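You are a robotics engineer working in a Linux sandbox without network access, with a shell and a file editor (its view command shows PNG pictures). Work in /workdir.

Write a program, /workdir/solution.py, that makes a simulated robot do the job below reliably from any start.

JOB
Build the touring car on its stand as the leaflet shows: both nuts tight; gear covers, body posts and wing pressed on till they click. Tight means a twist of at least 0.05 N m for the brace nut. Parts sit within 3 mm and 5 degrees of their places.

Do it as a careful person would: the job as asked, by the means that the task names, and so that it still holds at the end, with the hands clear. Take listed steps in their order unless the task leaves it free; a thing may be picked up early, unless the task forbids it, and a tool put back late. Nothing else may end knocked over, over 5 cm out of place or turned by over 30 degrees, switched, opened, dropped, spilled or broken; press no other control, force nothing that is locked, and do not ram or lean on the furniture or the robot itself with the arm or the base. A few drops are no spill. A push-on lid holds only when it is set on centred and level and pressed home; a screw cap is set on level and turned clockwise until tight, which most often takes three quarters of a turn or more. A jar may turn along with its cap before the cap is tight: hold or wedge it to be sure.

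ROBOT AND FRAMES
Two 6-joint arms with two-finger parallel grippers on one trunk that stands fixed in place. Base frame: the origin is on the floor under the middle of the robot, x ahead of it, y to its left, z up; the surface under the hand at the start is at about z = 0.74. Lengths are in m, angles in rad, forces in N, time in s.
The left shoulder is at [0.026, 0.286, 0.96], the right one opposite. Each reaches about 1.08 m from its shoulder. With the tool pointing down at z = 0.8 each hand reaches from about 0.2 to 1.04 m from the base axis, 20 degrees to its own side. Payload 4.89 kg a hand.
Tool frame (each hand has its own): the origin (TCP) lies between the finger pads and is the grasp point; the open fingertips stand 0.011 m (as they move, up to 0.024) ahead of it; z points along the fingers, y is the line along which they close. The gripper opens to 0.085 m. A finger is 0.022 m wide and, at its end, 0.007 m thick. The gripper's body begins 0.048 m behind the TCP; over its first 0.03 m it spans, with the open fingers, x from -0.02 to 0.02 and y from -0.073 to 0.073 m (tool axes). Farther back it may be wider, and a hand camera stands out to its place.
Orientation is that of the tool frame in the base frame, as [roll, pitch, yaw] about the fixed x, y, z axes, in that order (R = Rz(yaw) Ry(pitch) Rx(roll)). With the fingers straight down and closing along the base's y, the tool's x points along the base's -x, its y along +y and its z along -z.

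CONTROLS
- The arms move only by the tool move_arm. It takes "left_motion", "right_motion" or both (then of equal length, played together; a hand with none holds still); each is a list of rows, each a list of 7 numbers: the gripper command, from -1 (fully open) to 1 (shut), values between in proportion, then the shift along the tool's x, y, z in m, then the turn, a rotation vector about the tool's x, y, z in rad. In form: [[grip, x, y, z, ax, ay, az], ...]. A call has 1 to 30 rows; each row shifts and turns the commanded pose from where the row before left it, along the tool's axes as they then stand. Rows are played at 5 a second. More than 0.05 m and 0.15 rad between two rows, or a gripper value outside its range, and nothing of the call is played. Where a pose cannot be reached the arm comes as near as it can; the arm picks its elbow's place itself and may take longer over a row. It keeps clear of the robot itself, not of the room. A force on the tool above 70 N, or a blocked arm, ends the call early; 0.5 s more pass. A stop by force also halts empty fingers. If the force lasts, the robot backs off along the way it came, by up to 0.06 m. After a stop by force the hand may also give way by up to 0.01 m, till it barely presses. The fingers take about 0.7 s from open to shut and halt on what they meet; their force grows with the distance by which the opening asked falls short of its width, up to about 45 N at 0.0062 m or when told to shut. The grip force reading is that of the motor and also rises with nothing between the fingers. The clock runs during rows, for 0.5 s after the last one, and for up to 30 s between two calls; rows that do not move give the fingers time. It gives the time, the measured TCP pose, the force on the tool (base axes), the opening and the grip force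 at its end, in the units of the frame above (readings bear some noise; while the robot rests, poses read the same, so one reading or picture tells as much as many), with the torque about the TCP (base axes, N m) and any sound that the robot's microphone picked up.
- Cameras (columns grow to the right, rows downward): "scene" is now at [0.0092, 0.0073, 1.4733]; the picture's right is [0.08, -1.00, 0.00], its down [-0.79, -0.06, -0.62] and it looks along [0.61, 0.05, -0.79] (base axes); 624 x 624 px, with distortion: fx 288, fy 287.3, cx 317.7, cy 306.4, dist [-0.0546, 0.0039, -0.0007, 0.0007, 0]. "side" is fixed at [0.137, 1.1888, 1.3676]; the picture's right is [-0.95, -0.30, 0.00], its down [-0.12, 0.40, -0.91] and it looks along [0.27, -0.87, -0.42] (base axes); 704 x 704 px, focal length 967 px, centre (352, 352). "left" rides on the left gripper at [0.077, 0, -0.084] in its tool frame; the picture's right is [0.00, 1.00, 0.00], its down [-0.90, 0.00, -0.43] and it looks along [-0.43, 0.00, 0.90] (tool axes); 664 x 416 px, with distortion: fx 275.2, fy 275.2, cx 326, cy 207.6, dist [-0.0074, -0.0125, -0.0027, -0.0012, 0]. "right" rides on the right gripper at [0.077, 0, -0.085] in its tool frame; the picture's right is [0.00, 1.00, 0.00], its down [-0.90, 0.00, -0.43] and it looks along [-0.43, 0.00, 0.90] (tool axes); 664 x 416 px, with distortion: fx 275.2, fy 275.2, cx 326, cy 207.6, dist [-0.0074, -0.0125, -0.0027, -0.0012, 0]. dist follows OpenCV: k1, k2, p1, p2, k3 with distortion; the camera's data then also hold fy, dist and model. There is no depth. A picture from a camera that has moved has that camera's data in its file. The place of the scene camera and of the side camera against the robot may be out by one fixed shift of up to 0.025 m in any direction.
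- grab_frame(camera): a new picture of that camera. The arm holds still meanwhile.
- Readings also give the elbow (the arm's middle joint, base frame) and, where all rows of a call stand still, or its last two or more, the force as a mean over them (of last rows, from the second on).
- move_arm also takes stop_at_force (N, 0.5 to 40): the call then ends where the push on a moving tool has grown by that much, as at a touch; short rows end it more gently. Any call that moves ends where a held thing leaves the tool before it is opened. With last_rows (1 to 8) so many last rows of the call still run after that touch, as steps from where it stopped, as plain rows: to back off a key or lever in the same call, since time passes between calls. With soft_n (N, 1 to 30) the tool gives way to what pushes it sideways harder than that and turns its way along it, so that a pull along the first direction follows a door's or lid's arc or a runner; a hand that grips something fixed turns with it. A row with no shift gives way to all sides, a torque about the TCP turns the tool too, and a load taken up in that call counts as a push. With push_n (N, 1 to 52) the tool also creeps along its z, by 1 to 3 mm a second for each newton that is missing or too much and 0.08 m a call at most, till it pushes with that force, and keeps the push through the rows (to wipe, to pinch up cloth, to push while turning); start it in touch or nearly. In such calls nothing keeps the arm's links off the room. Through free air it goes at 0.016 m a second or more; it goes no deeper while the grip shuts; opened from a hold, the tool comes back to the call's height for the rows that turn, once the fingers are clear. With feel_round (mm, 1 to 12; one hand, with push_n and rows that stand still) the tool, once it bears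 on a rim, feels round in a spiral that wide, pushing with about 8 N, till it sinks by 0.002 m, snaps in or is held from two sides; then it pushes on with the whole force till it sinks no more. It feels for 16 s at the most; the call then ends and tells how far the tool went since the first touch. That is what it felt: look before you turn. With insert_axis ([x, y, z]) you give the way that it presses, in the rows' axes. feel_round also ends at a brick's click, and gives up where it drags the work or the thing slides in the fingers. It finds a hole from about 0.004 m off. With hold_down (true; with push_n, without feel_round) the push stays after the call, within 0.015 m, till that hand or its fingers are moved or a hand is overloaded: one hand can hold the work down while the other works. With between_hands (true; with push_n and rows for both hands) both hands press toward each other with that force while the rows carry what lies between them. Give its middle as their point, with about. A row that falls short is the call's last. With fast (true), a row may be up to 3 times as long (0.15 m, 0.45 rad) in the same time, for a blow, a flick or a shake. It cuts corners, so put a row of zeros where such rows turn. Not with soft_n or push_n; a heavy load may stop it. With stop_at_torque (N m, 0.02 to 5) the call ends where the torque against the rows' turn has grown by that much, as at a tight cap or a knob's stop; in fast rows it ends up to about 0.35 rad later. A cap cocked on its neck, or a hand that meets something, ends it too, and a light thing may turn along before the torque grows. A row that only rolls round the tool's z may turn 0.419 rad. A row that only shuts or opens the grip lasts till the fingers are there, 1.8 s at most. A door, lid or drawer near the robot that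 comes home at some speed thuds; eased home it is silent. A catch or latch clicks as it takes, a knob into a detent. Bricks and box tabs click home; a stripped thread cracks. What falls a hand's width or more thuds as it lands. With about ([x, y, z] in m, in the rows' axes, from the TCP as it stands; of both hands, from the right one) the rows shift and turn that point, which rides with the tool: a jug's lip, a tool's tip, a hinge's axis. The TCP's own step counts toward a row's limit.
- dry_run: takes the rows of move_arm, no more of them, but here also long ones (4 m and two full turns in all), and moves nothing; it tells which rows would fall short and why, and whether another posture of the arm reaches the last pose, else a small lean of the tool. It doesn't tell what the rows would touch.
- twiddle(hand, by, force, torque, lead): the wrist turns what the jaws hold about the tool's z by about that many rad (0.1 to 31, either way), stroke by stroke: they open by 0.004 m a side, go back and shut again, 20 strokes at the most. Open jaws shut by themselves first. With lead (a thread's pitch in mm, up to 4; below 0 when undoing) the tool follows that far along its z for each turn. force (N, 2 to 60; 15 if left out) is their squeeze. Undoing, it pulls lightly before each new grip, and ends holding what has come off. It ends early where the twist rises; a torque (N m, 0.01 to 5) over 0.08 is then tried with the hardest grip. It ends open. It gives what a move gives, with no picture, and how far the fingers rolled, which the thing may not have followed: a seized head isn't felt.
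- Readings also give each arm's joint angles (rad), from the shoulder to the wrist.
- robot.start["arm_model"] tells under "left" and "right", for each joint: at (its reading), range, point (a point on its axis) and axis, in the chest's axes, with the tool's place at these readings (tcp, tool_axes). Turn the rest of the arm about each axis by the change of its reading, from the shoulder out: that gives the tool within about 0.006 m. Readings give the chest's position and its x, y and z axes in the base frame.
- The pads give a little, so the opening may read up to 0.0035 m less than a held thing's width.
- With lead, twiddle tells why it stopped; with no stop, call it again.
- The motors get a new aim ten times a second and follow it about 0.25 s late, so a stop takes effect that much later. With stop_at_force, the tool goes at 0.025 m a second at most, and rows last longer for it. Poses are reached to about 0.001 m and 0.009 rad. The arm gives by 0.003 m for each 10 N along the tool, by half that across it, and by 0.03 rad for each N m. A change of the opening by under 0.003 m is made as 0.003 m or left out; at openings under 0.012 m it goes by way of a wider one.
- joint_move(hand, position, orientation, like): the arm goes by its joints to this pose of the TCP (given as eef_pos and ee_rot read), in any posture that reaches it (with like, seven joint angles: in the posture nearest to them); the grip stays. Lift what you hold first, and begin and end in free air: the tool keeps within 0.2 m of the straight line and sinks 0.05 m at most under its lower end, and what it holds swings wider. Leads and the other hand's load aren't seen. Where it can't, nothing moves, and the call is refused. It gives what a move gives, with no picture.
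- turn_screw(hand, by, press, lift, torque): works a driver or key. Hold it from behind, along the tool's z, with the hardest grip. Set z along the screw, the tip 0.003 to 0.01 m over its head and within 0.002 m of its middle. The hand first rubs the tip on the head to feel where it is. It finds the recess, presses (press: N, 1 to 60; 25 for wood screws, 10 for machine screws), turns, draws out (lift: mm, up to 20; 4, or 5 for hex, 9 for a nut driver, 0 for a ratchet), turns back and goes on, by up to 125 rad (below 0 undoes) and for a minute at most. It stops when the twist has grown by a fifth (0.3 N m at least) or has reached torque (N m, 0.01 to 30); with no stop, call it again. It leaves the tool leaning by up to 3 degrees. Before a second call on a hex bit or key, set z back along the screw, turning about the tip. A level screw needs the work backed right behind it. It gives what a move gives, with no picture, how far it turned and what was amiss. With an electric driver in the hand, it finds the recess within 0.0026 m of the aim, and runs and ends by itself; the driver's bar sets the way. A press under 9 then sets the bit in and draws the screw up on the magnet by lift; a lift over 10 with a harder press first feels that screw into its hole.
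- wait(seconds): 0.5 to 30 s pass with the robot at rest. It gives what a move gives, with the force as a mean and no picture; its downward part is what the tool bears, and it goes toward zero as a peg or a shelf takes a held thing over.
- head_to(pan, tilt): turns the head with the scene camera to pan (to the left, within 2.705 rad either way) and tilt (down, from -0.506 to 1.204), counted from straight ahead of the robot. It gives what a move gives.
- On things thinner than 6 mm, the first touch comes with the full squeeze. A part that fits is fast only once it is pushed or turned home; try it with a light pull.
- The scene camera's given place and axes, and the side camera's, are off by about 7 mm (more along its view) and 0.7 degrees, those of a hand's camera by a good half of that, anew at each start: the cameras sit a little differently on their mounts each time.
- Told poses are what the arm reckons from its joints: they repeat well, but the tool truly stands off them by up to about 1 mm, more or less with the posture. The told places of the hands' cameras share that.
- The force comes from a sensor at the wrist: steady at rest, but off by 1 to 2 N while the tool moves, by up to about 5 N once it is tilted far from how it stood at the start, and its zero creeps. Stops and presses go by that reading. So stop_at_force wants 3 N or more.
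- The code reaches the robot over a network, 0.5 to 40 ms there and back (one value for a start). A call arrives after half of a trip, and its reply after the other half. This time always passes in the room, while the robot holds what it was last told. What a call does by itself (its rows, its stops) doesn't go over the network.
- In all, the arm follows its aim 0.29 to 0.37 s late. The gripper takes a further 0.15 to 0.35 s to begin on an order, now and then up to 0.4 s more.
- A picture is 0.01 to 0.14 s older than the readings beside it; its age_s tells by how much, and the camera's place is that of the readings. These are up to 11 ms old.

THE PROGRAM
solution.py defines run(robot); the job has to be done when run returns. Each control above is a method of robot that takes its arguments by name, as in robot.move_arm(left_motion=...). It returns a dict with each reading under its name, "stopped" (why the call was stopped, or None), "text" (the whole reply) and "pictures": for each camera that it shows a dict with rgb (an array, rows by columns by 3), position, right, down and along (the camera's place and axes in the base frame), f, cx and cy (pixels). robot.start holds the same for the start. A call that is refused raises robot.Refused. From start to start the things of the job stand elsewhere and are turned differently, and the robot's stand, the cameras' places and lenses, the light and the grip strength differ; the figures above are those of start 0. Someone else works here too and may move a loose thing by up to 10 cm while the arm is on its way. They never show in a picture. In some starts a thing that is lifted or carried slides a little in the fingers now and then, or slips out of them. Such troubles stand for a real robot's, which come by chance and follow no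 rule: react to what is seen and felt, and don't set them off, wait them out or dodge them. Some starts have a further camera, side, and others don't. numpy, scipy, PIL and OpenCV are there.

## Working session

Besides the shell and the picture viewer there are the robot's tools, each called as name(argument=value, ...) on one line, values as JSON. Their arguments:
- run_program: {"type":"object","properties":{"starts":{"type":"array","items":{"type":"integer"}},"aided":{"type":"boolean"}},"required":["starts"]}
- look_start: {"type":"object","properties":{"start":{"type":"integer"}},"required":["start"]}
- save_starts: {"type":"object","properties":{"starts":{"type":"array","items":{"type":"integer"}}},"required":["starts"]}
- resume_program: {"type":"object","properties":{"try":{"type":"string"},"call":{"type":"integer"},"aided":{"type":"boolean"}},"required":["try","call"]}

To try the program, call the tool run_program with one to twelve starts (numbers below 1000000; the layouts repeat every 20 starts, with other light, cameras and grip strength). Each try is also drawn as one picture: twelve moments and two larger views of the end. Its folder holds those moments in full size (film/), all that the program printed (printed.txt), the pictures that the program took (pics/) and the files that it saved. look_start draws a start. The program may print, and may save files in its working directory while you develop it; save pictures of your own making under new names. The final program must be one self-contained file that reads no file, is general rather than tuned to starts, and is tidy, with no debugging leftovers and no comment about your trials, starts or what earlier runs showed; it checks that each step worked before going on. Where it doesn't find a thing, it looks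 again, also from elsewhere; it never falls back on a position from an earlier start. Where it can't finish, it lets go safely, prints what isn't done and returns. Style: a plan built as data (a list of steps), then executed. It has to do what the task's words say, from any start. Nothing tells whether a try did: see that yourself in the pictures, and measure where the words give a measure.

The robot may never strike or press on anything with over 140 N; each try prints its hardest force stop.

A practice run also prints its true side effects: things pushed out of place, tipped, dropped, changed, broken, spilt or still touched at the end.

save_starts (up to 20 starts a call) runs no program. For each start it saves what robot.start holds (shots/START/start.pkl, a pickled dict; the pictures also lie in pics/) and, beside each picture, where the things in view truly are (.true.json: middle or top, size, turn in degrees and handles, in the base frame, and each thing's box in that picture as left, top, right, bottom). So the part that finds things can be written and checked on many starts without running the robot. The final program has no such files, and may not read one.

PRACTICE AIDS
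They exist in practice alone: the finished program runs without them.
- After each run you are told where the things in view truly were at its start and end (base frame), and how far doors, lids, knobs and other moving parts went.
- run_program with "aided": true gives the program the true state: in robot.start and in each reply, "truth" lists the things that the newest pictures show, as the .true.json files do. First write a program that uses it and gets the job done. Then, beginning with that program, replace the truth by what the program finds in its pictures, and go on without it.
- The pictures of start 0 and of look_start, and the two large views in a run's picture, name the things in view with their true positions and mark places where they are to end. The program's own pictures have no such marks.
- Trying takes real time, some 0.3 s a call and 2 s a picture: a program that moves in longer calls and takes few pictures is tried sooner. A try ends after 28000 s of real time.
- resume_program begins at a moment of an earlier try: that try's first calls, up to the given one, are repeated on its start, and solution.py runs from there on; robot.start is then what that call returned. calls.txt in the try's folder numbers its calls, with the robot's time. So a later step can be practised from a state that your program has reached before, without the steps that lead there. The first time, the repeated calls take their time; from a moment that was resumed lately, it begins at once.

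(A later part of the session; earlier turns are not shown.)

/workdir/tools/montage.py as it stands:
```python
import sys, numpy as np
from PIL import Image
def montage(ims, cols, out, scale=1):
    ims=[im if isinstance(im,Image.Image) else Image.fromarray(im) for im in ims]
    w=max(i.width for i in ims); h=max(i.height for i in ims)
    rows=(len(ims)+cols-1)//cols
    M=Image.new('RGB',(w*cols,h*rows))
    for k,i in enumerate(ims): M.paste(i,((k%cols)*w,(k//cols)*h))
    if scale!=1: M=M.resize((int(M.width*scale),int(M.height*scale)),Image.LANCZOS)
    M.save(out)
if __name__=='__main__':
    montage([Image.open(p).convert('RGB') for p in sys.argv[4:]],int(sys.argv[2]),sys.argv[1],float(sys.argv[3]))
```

View /workdir/tmp/left_a.png

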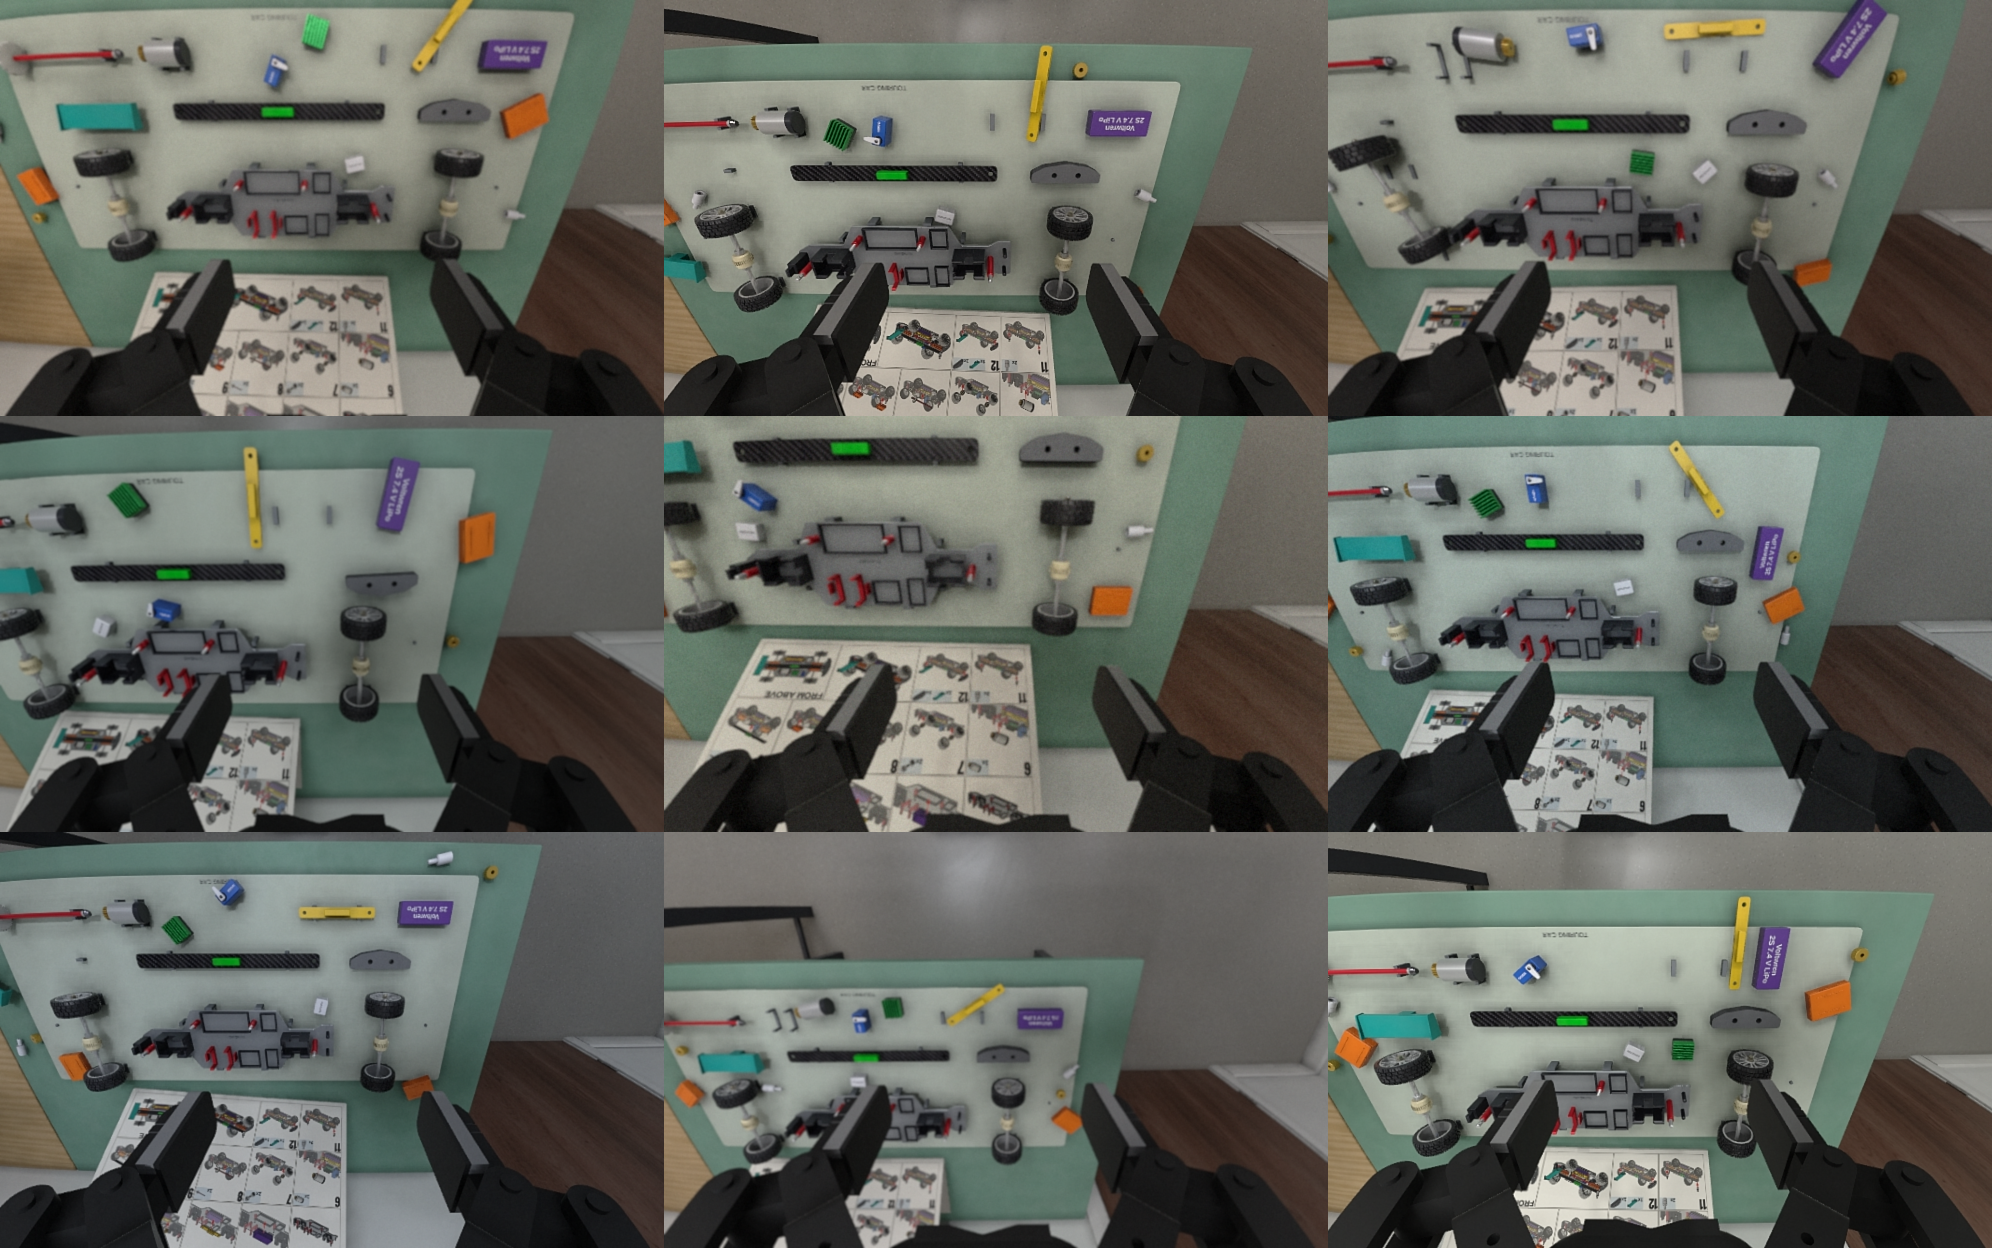

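```bash
cd /workdir; python3 - <<'E'
import json,glob,collections
D=collections.defaultdict(list)
for s in range(20):
    t=json.load(open(f'/workdir/shots/{s}/pics/000_scene.true.json'))['things']
    cnt=collections.Counter()
    for x in t:
        cnt[x['name']]+=1
        D[(x['name'],cnt[x['name']])].append((s,x['centre'],x['yaw'],x['tilt'],x['foot_top_z']))
for k,v in D.items():
    print(k)
    print('  '+'; '.join(f"{s}:{c[0]:.3f},{c[1]:.3f},{c[2]:.3f} y{y:.0f} t{t}" for s,c,y,t,f in v))
E
```

```text
('drive battery', 1)
  0:0.435,0.382,0.757 y-90 t0; 1:0.535,0.182,0.757 y-90 t0; 2:0.414,0.398,0.757 y-30 t0; 3:0.615,0.316,0.757 y-10 t0; 4:0.430,0.264,0.757 y96 t0; 5:0.568,0.204,0.757 y178 t0; 6:0.485,0.232,0.757 y-90 t0; 7:0.635,0.182,0.757 y-90 t0; 8:0.523,0.293,0.757 y0 t0; 9:0.646,0.311,0.757 y-110 t0; 10:0.585,0.232,0.757 y-90 t0; 11:0.572,0.353,0.757 y-143 t0; 12:0.435,0.282,0.757 y-90 t0; 13:0.535,0.332,0.757 y-90 t0; 14:0.535,0.182,0.757 y-90 t0; 15:0.561,0.277,0.757 y13 t0; 16:0.485,0.182,0.757 y-90 t0; 17:0.647,0.355,0.757 y10 t0; 18:0.435,0.382,0.757 y-90 t0; 19:0.478,0.320,0.757 y97 t0
('battery brace', 1)
  0:0.408,0.295,0.759 y144 t12; 1:0.505,0.079,0.757 y174 t35; 2:0.405,0.254,0.754 y93 t0; 3:0.619,0.150,0.754 y177 t0; 4:0.435,0.157,0.762 y-90 t0; 5:0.477,0.103,0.754 y-141 t0; 6:0.485,0.107,0.762 y-90 t0; 7:0.615,0.078,0.754 y-56 t0; 8:0.509,0.255,0.754 y-179 t0; 9:0.620,0.090,0.759 y58 t6; 10:0.587,0.037,0.759 y74 t5; 11:0.565,0.208,0.754 y152 t0; 12:0.407,0.181,0.754 y-70 t0; 13:0.535,0.207,0.762 y-90 t0; 14:0.557,0.036,0.758 y106 t4; 15:0.585,0.157,0.762 y-90 t0; 16:0.459,0.048,0.758 y153 t10; 17:0.517,0.216,0.760 y-114 t6; 18:0.411,0.232,0.754 y53 t0; 19:0.593,-0.027,0.754 y79 t0
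('receiver', 1)
  0:0.573,0.195,0.756 y-167 t0; 1:0.666,-0.043,0.756 y162 t0; 2:0.561,0.254,0.756 y45 t0; 3:0.779,-0.083,0.756 y56 t0; 4:0.590,-0.160,0.756 y175 t0; 5:0.617,0.001,0.756 y-169 t0; 6:0.624,0.083,0.756 y77 t0; 7:0.751,-0.134,0.756 y-4 t0; 8:0.652,0.121,0.756 y-28 t0; 9:0.777,0.119,0.756 y21 t0; 10:0.690,-0.038,0.756 y-10 t0; 11:0.691,0.156,0.756 y-18 t0; 12:0.565,0.095,0.756 y35 t0; 13:0.745,0.218,0.756 y157 t0; 14:0.653,-0.195,0.756 y100 t0; 15:0.821,0.121,0.756 y92 t0; 16:0.757,-0.110,0.756 y-153 t0; 17:0.662,-0.074,0.756 y-99 t0; 18:0.588,-0.068,0.756 y-49 t0; 19:0.672,0.218,0.756 y-170 t0
('steering servo', 1)
  0:0.455,0.095,0.764 y-114 t0; 1:0.544,-0.116,0.764 y77 t0; 2:0.416,0.118,0.764 y-172 t0; 3:0.749,0.016,0.764 y-17 t0; 4:0.547,-0.133,0.764 y-38 t0; 5:0.485,-0.099,0.764 y-90 t0; 6:0.457,-0.042,0.764 y39 t0; 7:0.635,-0.099,0.764 y-90 t0; 8:0.538,0.000,0.764 y-143 t0; 9:0.747,-0.073,0.764 y-161 t0; 10:0.702,0.065,0.764 y173 t0; 11:0.551,0.009,0.764 y57 t0; 12:0.462,-0.109,0.764 y27 t0; 13:0.507,0.053,0.764 y114 t0; 14:0.518,-0.150,0.764 y26 t0; 15:0.692,-0.046,0.764 y-18 t0; 16:0.462,-0.093,0.764 y80 t0; 17:0.535,0.051,0.764 y-90 t0; 18:0.546,0.141,0.764 y-103 t0; 19:0.476,0.217,0.764 y-41 t0
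('speed control', 1)
  0:0.413,0.142,0.758 y163 t0; 1:0.550,-0.169,0.758 y148 t0; 2:0.549,0.174,0.758 y-98 t0; 3:0.616,0.006,0.758 y30 t0; 4:0.428,-0.037,0.758 y6 t0; 5:0.502,-0.174,0.758 y116 t0; 6:0.508,-0.125,0.758 y-146 t0; 7:0.615,-0.051,0.758 y-177 t0; 8:0.648,0.191,0.758 y88 t0; 9:0.659,-0.055,0.758 y-116 t0; 10:0.576,-0.064,0.758 y82 t0; 11:0.603,-0.015,0.758 y-91 t0; 12:0.544,0.035,0.758 y-175 t0; 13:0.562,0.055,0.758 y7 t0; 14:0.640,0.037,0.758 y-82 t0; 15:0.614,-0.044,0.758 y87 t0; 16:0.731,0.085,0.758 y-7 t0; 17:0.535,-0.010,0.758 y-90 t0; 18:0.435,0.040,0.758 y-90 t0; 19:0.460,0.119,0.758 y-9 t0
('drive motor', 1)
  0:0.434,-0.041,0.765 y-90 t4; 1:0.534,-0.241,0.765 y-90 t4; 2:0.420,0.010,0.762 y83 t11; 3:0.634,-0.091,0.765 y-90 t4; 4:0.434,-0.141,0.765 y-90 t4; 5:0.484,-0.241,0.765 y-90 t4; 6:0.484,-0.191,0.765 y-90 t4; 7:0.615,-0.175,0.762 y-78 t0; 8:0.534,-0.091,0.765 y-90 t4; 9:0.634,-0.141,0.765 y-90 t4; 10:0.584,-0.191,0.765 y-90 t4; 11:0.584,-0.091,0.765 y-90 t4; 12:0.437,-0.045,0.762 y4 t7; 13:0.534,-0.091,0.765 y-90 t4; 14:0.534,-0.241,0.765 y-90 t3; 15:0.584,-0.141,0.765 y-90 t4; 16:0.484,-0.241,0.765 y-90 t3; 17:0.534,-0.091,0.765 y-90 t4; 18:0.434,-0.041,0.765 y-90 t4; 19:0.486,-0.091,0.765 y-90 t2
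('wheel axle', 1)
  0:0.632,0.333,0.778 y-90 t3; 1:0.732,0.133,0.778 y-90 t3; 2:0.632,0.332,0.778 y-90 t3; 3:0.832,0.283,0.778 y-90 t3; 4:0.632,0.233,0.778 y-90 t3; 5:0.682,0.133,0.778 y-90 t3; 6:0.682,0.183,0.778 y-90 t3; 7:0.832,0.133,0.778 y-90 t3; 8:0.732,0.283,0.778 y-90 t3; 9:0.832,0.233,0.778 y-90 t3; 10:0.782,0.183,0.778 y-90 t3; 11:0.782,0.283,0.778 y-90 t3; 12:0.632,0.233,0.778 y-90 t3; 13:0.732,0.283,0.778 y-90 t3; 14:0.732,0.132,0.778 y-90 t3; 15:0.782,0.233,0.778 y-90 t3; 16:0.673,0.229,0.778 y-89 t116; 17:0.732,0.283,0.778 y-90 t3; 18:0.632,0.333,0.778 y-90 t3; 19:0.682,0.283,0.778 y-90 t3
('wheel axle', 2)
  0:0.632,-0.151,0.778 y-90 t3; 1:0.732,-0.351,0.778 y-90 t3; 2:0.596,-0.143,0.778 y-75 t14; 3:0.832,-0.201,0.778 y-90 t3; 4:0.632,-0.251,0.778 y-90 t3; 5:0.682,-0.351,0.778 y-90 t3; 6:0.682,-0.301,0.778 y-90 t3; 7:0.832,-0.351,0.778 y-90 t3; 8:0.732,-0.201,0.778 y-90 t3; 9:0.832,-0.251,0.778 y-90 t3; 10:0.782,-0.301,0.778 y-90 t3; 11:0.782,-0.201,0.778 y-90 t3; 12:0.632,-0.251,0.778 y-90 t3; 13:0.732,-0.201,0.778 y-90 t3; 14:0.687,-0.338,0.778 y89 t0; 15:0.782,-0.251,0.778 y-90 t3; 16:0.731,-0.375,0.778 y-2 t4; 17:0.732,-0.201,0.778 y-90 t3; 18:0.632,-0.151,0.778 y-90 t3; 19:0.699,-0.201,0.778 y-90 t7
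('drive shaft', 1)
  0:0.434,-0.176,0.769 y-90 t15; 1:0.534,-0.376,0.769 y-90 t15; 2:0.434,-0.176,0.769 y-90 t15; 3:0.634,-0.226,0.769 y-90 t15; 4:0.434,-0.276,0.769 y-90 t15; 5:0.484,-0.376,0.769 y-90 t15; 6:0.484,-0.326,0.769 y-90 t15; 7:0.634,-0.376,0.769 y-90 t15; 8:0.534,-0.226,0.769 y-90 t15; 9:0.634,-0.276,0.769 y-90 t15; 10:0.584,-0.326,0.769 y-90 t15; 11:0.584,-0.226,0.769 y-90 t15; 12:0.434,-0.276,0.769 y-90 t15; 13:0.534,-0.226,0.769 y-90 t15; 14:0.534,-0.376,0.769 y-90 t15; 15:0.584,-0.276,0.769 y-90 t15; 16:0.484,-0.376,0.769 y-90 t15; 17:0.534,-0.226,0.769 y-90 t15; 18:0.434,-0.176,0.769 y-90 t15; 19:0.484,-0.226,0.769 y-90 t15
('top deck', 1)
  0:0.502,0.092,0.762 y-90 t0; 1:0.602,-0.108,0.762 y-90 t0; 2:0.502,0.092,0.762 y-90 t0; 3:0.702,0.042,0.762 y-90 t0; 4:0.502,-0.008,0.762 y-90 t0; 5:0.552,-0.108,0.762 y-90 t0; 6:0.552,-0.058,0.762 y-90 t0; 7:0.702,-0.108,0.762 y-90 t0; 8:0.602,0.042,0.762 y-90 t0; 9:0.702,-0.008,0.762 y-90 t0; 10:0.652,-0.058,0.762 y-90 t0; 11:0.652,0.042,0.762 y-90 t0; 12:0.502,-0.008,0.762 y-90 t0; 13:0.602,0.042,0.762 y-90 t0; 14:0.602,-0.108,0.762 y-90 t0; 15:0.652,-0.008,0.762 y-90 t0; 16:0.552,-0.108,0.762 y-90 t0; 17:0.602,0.042,0.762 y-90 t0; 18:0.502,0.092,0.762 y-90 t0; 19:0.552,0.042,0.762 y-90 t0
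('foam bumper', 1)
  0:0.499,0.324,0.756 y0 t0; 1:0.599,0.124,0.756 y0 t0; 2:0.500,0.324,0.756 y0 t0; 3:0.720,0.306,0.756 y-177 t0; 4:0.499,0.224,0.756 y0 t0; 5:0.549,0.124,0.756 y0 t0; 6:0.550,0.174,0.756 y0 t0; 7:0.699,0.124,0.756 y0 t0; 8:0.600,0.274,0.756 y0 t0; 9:0.700,0.224,0.756 y0 t0; 10:0.682,0.260,0.756 y112 t0; 11:0.650,0.274,0.756 y0 t0; 12:0.721,0.063,0.756 y-162 t0; 13:0.599,0.274,0.756 y0 t0; 14:0.590,0.165,0.756 y161 t0; 15:0.650,0.224,0.756 y0 t0; 16:0.550,0.124,0.756 y0 t0; 17:0.520,0.308,0.756 y101 t0; 18:0.499,0.324,0.756 y0 t0; 19:0.550,0.322,0.756 y152 t0
('brace nut', 1)
  0:0.352,0.430,0.748 y-33 t90; 1:0.476,0.129,0.746 y-18 t0; 2:0.450,0.472,0.748 y15 t90; 3:0.811,0.420,0.746 y109 t0; 4:0.504,0.320,0.754 y123 t0; 5:0.573,0.246,0.754 y-95 t0; 6:0.433,0.321,0.746 y-22 t0; 7:0.786,0.232,0.754 y-22 t0; 8:0.518,0.405,0.754 y-108 t0; 9:0.812,0.369,0.746 y-22 t0; 10:0.521,0.149,0.746 y50 t0; 11:0.891,0.409,0.746 y-102 t0; 12:0.634,0.346,0.754 y-43 t0; 13:0.770,0.444,0.746 y173 t180; 14:0.584,0.247,0.754 y-143 t0; 15:0.857,0.337,0.754 y-83 t0; 16:0.534,0.249,0.754 y101 t0; 17:0.658,0.420,0.746 y32 t0; 18:0.386,0.465,0.746 y73 t0; 19:0.427,0.322,0.746 y-27 t0
('brace nut', 2)
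  0:0.668,-0.321,0.746 y-15 t0; 1:0.598,-0.526,0.746 y50 t0; 2:0.675,-0.322,0.746 y162 t0; 3:0.667,-0.358,0.746 y-82 t0; 4:0.511,-0.322,0.754 y110 t0; 5:0.732,-0.469,0.754 y-164 t0; 6:0.688,-0.431,0.748 y80 t23; 7:0.691,-0.441,0.754 y10 t0; 8:0.683,-0.356,0.746 y-36 t0; 9:0.741,-0.382,0.748 y-154 t55; 10:0.796,-0.476,0.746 y147 t0; 11:0.650,-0.264,0.754 y-25 t0; 12:0.648,-0.417,0.746 y161 t0; 13:0.787,-0.357,0.746 y-7 t0; 14:0.706,-0.531,0.746 y2 t0; 15:0.801,-0.384,0.746 y-56 t0; 16:0.581,-0.484,0.746 y30 t0; 17:0.782,-0.316,0.754 y-147 t0; 18:0.677,-0.318,0.746 y-128 t0; 19:0.616,-0.377,0.746 y-169 t0
('gear cover', 1)
  0:0.508,0.421,0.755 y-62 t0; 1:0.837,0.264,0.751 y-178 t9; 2:0.731,0.439,0.752 y104 t12; 3:0.663,0.421,0.752 y-168 t12; 4:0.682,0.314,0.755 y-90 t0; 5:0.649,0.247,0.755 y-60 t0; 6:0.791,0.269,0.752 y115 t11; 7:0.850,0.253,0.755 y51 t0; 8:0.578,0.382,0.755 y-71 t0; 9:0.882,0.314,0.755 y-90 t0; 10:0.891,0.309,0.751 y82 t10; 11:0.832,0.364,0.755 y-90 t0; 12:0.702,0.346,0.755 y-65 t0; 13:0.835,0.391,0.752 y74 t11; 14:0.768,0.255,0.755 y-38 t0; 15:0.796,0.313,0.755 y-148 t0; 16:0.787,0.237,0.753 y-165 t12; 17:0.782,0.364,0.755 y-90 t0; 18:0.642,0.433,0.755 y53 t0; 19:0.677,0.410,0.754 y177 t21
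('gear cover', 2)
  0:0.612,-0.294,0.751 y-163 t10; 1:0.662,-0.484,0.752 y-159 t12; 2:0.573,-0.327,0.747 y-31 t0; 3:0.872,-0.375,0.747 y-119 t0; 4:0.689,-0.370,0.755 y-102 t0; 5:0.650,-0.507,0.747 y131 t0; 6:0.743,-0.371,0.755 y8 t0; 7:0.786,-0.476,0.754 y127 t14; 8:0.649,-0.290,0.755 y135 t0; 9:0.803,-0.324,0.755 y-176 t0; 10:0.727,-0.483,0.747 y-88 t0; 11:0.761,-0.306,0.755 y-172 t0; 12:0.515,-0.387,0.751 y-179 t14; 13:0.723,-0.269,0.755 y-2 t0; 14:0.770,-0.529,0.747 y152 t0; 15:0.667,-0.423,0.747 y-104 t0; 16:0.653,-0.497,0.751 y92 t9; 17:0.693,-0.356,0.747 y-158 t0; 18:0.472,-0.309,0.747 y-7 t0; 19:0.744,-0.350,0.751 y125 t8
('body post', 1)
  0:0.657,0.453,0.754 y172 t90; 1:0.637,0.246,0.754 y155 t90; 2:0.574,0.421,0.754 y140 t90; 3:0.939,0.403,0.746 y180 t90; 4:0.588,0.334,0.754 y-176 t90; 5:0.704,0.266,0.746 y-90 t90; 6:0.419,0.247,0.746 y-168 t90; 7:0.736,0.247,0.754 y-132 t90; 8:0.826,0.378,0.754 y50 t90; 9:0.922,0.316,0.754 y-90 t90; 10:0.715,0.326,0.747 y-17 t90; 11:0.545,0.415,0.749 y11 t79; 12:0.537,0.330,0.754 y55 t90; 13:0.465,0.200,0.747 y43 t90; 14:0.472,0.256,0.746 y-154 t90; 15:0.671,0.335,0.754 y-20 t90; 16:0.479,0.246,0.754 y70 t90; 17:0.721,0.408,0.754 y142 t90; 18:0.541,0.438,0.754 y101 t90; 19:0.741,0.419,0.746 y76 t90
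```

```bash
cd /workdir; mkdir -p src; cat > src/explib.py <<'E'
import math, time, pickle, os, json
import numpy as np
import cv2
from scipy.spatial.transform import Rotation as Rot

DOWN = np.diag([-1.0, 1.0, -1.0])
def rz(a): return Rot.from_euler('z', a).as_matrix()
def ry(a): return Rot.from_euler('y', a).as_matrix()
def rx(a): return Rot.from_euler('x', a).as_matrix()
CAM_P = np.array([0.077, 0, -0.084])
CAM_R = np.array([[0, 1, 0], [-0.903, 0, -0.43], [-0.43, 0, 0.903]]).T

class Ex:
    def __init__(s, robot):
        s.r = robot; s.last = robot.start; s.grip = {'left': -1, 'right': -1}; s.n = 0; s.log = []
    def pose(s, h):
        return np.array(s.last[h + '_eef_pos']), Rot.from_euler('xyz', s.last[h + '_ee_rot']).as_matrix()
    def call(s, name, **k):
        t = time.time()
        r = getattr(s.r, name)(**k)
        if 'left_eef_pos' in r: s.last = r
        s.dt = time.time() - t
        return r
    def rows(s, h, p, R, step=0.045, turn=0.14, grip=None):
        p0, R0 = s.pose(h)
        if R is None: R = R0
        rv = Rot.from_matrix(R0.T @ R).as_rotvec()
        n = max(1, int(math.ceil(max(np.linalg.norm(p - p0) / step, np.linalg.norm(rv) / turn))))
        out = []
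        for i in range(n):
            Ri = R0 @ Rot.from_rotvec(rv * i / n).as_matrix()
            out.append([s.grip[h] if grip is None else grip, *(Ri.T @ (p - p0) / n), *(rv / n)])
        return [[float(v) for v in r] for r in out]
    def go(s, h, p, R=None, step=0.045, turn=0.14, **k):
        p = np.array(p, float)
        rows = s.rows(h, p, R, step, turn)
        for i in range(0, len(rows), 30):
            r = s.call('move_arm', **{h + '_motion': rows[i:i + 30]}, **k)
            if r['stopped']: print('stopped', r['stopped']); break
        return r
    def look_pose(s, target, along, dist, down_hint):
        along = np.array(along, float); along /= np.linalg.norm(along)
        d = np.array(down_hint, float); d -= along * (d @ along); d /= np.linalg.norm(d)
        C = np.array([np.cross(d, along), d, along]).T
        U, _, Vt = np.linalg.svd(C @ CAM_R.T); R = U @ Vt
        return np.array(target) - along * dist - R @ CAM_P, R
    def snap(s, cam, tag=''):
        r = s.call('grab_frame', camera=cam)
        pic = r['pictures'][cam]
        rec = dict(tag=tag, cam=cam, pic=pic, read={k: v for k, v in s.last.items() if k not in ('pictures', 'arm_model')}, truth=r.get('truth'))
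        s.log.append(rec)
        return pic
    def save(s, name='log.pkl'):
        pickle.dump(s.log, open(name, 'wb'))
E
cat > src/e1.py <<'E'
def run(robot):
    e = Ex(robot)
    print(os.getcwd(), os.listdir('.'), [m for m in dir(robot) if not m.startswith('_')])
    print(robot.start.get('truth'))
    r = e.go('right', [0.5, -0.45, 1.1], DOWN)
    print(r['text'], r.keys(), e.dt, list(r.get('pictures', {})))
    n = np.array([0.82, 0, -0.57])
    first = True
    for tgt, dist in [([0.82, 0.09, 0.87], 0.26), ([0.84, 0.19, 0.92], 0.17), ([0.84, 0.09, 0.92], 0.17), ([0.84, -0.01, 0.92], 0.17),
                      ([0.80, -0.01, 0.85], 0.17), ([0.80, 0.09, 0.85], 0.17), ([0.80, 0.19, 0.85], 0.17)]:
        p, R = e.look_pose(tgt, n, dist + 0.02, [0.57, 0, 0.82])
        r = e.go('left', p, R)
        print(p, e.pose('left')[0], e.dt)
        e.snap('left', 'leaflet')
        if first: print(e.dt, e.last.keys()); first = False
    e.save()
E
cat src/explib.py src/e1.py > solution.py
```

```text
(no output)
```

run_program(starts=[0], aided=true)

```text
start 0: the program ran to its end; ended at 11 s after 15 calls; force stops 0; side effects: none; picture: runs/003_start0/film.png
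truly, at the start (base frame, m): drive battery middle [0.435, 0.382, 0.757], turned -90.0 degrees; battery brace middle [0.408, 0.295, 0.759], turned 144.0 degrees; receiver middle [0.573, 0.195, 0.756], turned -167.0 degrees; steering servo middle [0.455, 0.095, 0.764], turned -114.0 degrees; speed control middle [0.413, 0.142, 0.758], turned 163.0 degrees; drive motor middle [0.434, -0.041, 0.765], turned -90.0 degrees; wheel axle middle [0.632, 0.333, 0.778], turned -90.0 degrees; wheel axle middle [0.632, -0.151, 0.778], turned -90.0 degrees; drive shaft middle [0.434, -0.176, 0.769], turned -90.0 degrees; top deck middle [0.502, 0.092, 0.762], turned -90.0 degrees; foam bumper middle [0.499, 0.324, 0.756], turned 0.0 degrees; brace nut middle [0.352, 0.43, 0.748], turned -33.0 degrees; brace nut middle [0.668, -0.321, 0.746], turned -15.0 degrees; gear cover middle [0.508, 0.421, 0.755], turned -62.0 degrees; gear cover middle [0.612, -0.294, 0.751], turned -163.0 degrees; body post middle [0.657, 0.453, 0.754], turned 172.0 degrees
truly, at the end (base frame, m): drive battery middle [0.435, 0.382, 0.757], turned -90.0 degrees; battery brace middle [0.408, 0.295, 0.759], turned 144.0 degrees; receiver middle [0.573, 0.195, 0.756], turned -167.0 degrees; steering servo middle [0.455, 0.095, 0.764], turned -114.0 degrees; speed control middle [0.413, 0.142, 0.758], turned 163.0 degrees; drive motor middle [0.434, -0.041, 0.765], turned -90.0 degrees; wheel axle middle [0.632, 0.333, 0.778], turned -90.0 degrees; wheel axle middle [0.632, -0.151, 0.778], turned -90.0 degrees; drive shaft middle [0.434, -0.176, 0.769], turned -90.0 degrees; top deck middle [0.502, 0.092, 0.762], turned -90.0 degrees; foam bumper middle [0.499, 0.324, 0.756], turned 0.0 degrees;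 brace nut middle [0.352, 0.43, 0.748], turned -33.0 degrees; brace nut middle [0.668, -0.321, 0.746], turned -15.0 degrees; gear cover middle [0.508, 0.421, 0.755], turned -62.0 degrees; gear cover middle [0.612, -0.294, 0.751], turned -163.0 degrees; body post middle [0.657, 0.453, 0.754], turned 172.0 degrees
yaw': -163.0, 'tilt': 10, 'foot_top_z': [0.74, 0.762]}, {'name': 'body post', 'centre': [0.657, 0.453, 0.754], 'size': [0.013, 0.013, 0.032], 'yaw': 172.0, 'tilt': 90, 'foot_top_z': [0.748, 0.761]}]
clock: 1.7
left_eef_pos: [0.5373, 0.1591, 1.0585]
left_ee_rot: [-3.142, 0.0, 3.142]
left_ft_force: [-0.8, 0.3, 0.3]
left_wrist_torque: [-0.05, -0.1, -0.02]
left_opening: 0.0853
left_grip_force: 0.1
left_joint angles: [0.251, 0.103, 0.0, 1.679, 1.782, 1.571, 0.251]
left_elbow: [0.101, 0.4022, 1.3829]
right_eef_pos: [0.4997, -0.4504, 1.1003]
right_ee_rot: [3.138, 0.002, 3.141]
right_ft_force: [0.4, -0.5, 0.1]
right_wrist_torque: [0.06, 0.06, -0.01]
right_opening: 0.0853
right_grip_force: 0.0
right_joint angles: [-0.38, -0.168, 0.0, 1.833, 1.667, 1.567, -0.38]
right_elbow: [-0.0031, -0.3869, 1.3791]
right joints allow a turn about the tool's z of: [3.316, -2.618]
chest position: [-0.0001, -0.0, 0.96]
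chest axes: [[1.0, -0.0001, 0.0001], [0.0001, 1.0, 0.0], [-0.0001, 0.0, 1.0]]
head pan, tilt: [0.077, 0.908] dict_keys(['stopped', 'text', 'clock', 'left_eef_pos', 'left_ee_rot', 'left_ft_force', 'left_wrist_torque', 'left_opening', 'left_grip_force', 'left_joint angles', 'left_elbow', 'right_eef_pos', 'right_ee_rot', 'right_ft_force', 'right_wrist_torque', 'right_opening', 'right_grip_force', 'right_joint angles', 'right_elbow', "right joints allow a turn about the tool's z of", 'chest position', 'chest axes', 'head pan, tilt', 'truth', 'pictures']) 1.4426074028015137 []
[0.69861238 0.09       0.99506299] [0.6984 0.0902 0.9947] 1.576159954071045
1.178001880645752 dict_keys(['stopped', 'text', 'clock', 'left_eef_pos', 'left_ee_rot', 'left_ft_force', 'left_wrist_torque', 'left_opening', 'left_grip_force', 'left_joint angles', 'left_elbow', 'right_eef_pos', 'right_ee_rot', 'right_ft_force', 'right_wrist_torque', 'right_opening', 'right_grip_force', 'right_joint angles', 'right_elbow', "left joints allow a turn about the tool's z of", 'chest position', 'chest axes', 'head pan, tilt', 'truth', 'pictures'])
[0.79251222 0.19       0.9936936 ] [0.7936 0.1903 0.9942] 1.4749300479888916
[0.79251222 0.09       0.9936936 ] [0.7928 0.0892 0.9946] 1.1824092864990234
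[ 0.79251222 -0.01        0.9936936 ] [ 0.7923 -0.0099  0.9938] 1.1416490077972412
[ 0.75251222 -0.01        0.9236936 ] [ 0.752  -0.0103  0.9237] 1.1407394409179688
[0.75251222 0.09       0.9236936 ] [0.7528 0.09   0.9229] 1.2527203559875488
[0.75251222 0.19       0.9236936 ] [0.7527 0.1894 0.9238] 1.0310723781585693
```

```bash
cd /workdir; ls -R runs/003_start0; head -c 600 runs/003_start0/printed.txt; echo; cat runs/003_start0/calls.txt | cut -c1-200
```

```text
runs/003_start0:
calls.txt
film
film.png
log.pkl
pics
printed.txt
solution.py

runs/003_start0/film:
00_0s.png
01_0s.png
02_6s.png
03_6s.png
04_6s.png
05_6s.png
06_11s.png
07_11s.png
08_11s.png
09_11s.png
10_11s.png
11_11s.png

runs/003_start0/pics:
000_left.json
000_left.png
000_right.json
000_right.png
000_scene.json
000_scene.png
000_side.json
000_side.png
003_left.json
003_left.png
005_left.json
005_left.png
008_left.json
008_left.png
010_left.json
010_left.png
012_left.json
012_left.png
014_left.json
014_left.png
017_left.json
017_left.png
/workdir/runs/003_start0 ['.link', 'solution.py', 'printed.txt', 'pics'] ['Refused', 'start']
[{'name': 'drive battery', 'centre': [0.435, 0.382, 0.757], 'size': [0.072, 0.03, 0.019], 'yaw': -90.0, 'tilt': 0, 'foot_top_z': [0.748, 0.767]}, {'name': 'battery brace', 'centre': [0.408, 0.295, 0.759], 'size': [0.108, 0.014, 0.012], 'yaw': 144.0, 'tilt': 12, 'foot_top_z': [0.743, 0.774]}, {'name': 'receiver', 'centre': [0.573, 0.195, 0.756], 'size': [0.02, 0.026, 0.016], 'yaw': -167.0, 'tilt': 0, 'foot_top_z': [0.748, 0.764]}, {'name': 'steering servo', 'centre': [0.455, 0.095, 0.764], 'size': [0.0
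1 1.7 s move_arm
2 3.4 s move_arm
3 3.4 s grab_frame
4 5.0 s move_arm
5 5.0 s grab_frame
6 6.3 s move_arm
7 6.3 s grab_frame
8 7.6 s move_arm
9 7.6 s grab_frame
10 8.7 s move_arm
11 8.7 s grab_frame
12 10.1 s move_arm
13 10.1 s grab_frame
14 11.4 s move_arm
15 11.4 s grab_frame
```

View /workdir/runs/003_start0/film.png

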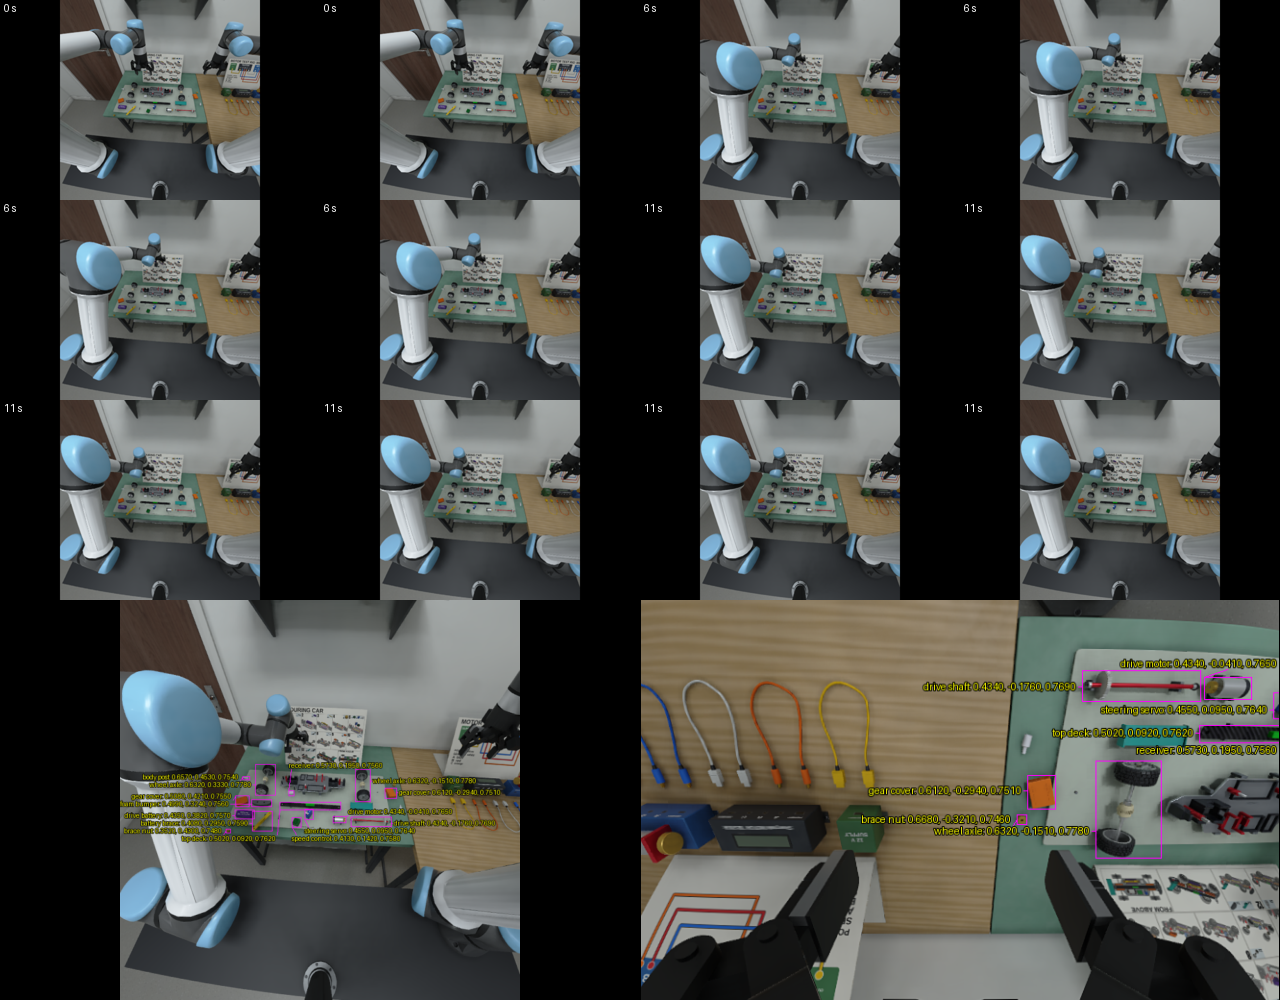

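```bash
cd /workdir; python3 - <<'E'
import pickle,sys
sys.path.insert(0,'tools')
from montage import montage
from PIL import Image
L=pickle.load(open('runs/003_start0/log.pkl','rb'))
ims=[Image.fromarray(r['pic']['rgb']).rotate(180) for r in L]
montage(ims[:1],1,'tmp/a.png',2.5)
montage(ims[1:],2,'tmp/b.png',1.4)
E
```

```text
(no output)
```

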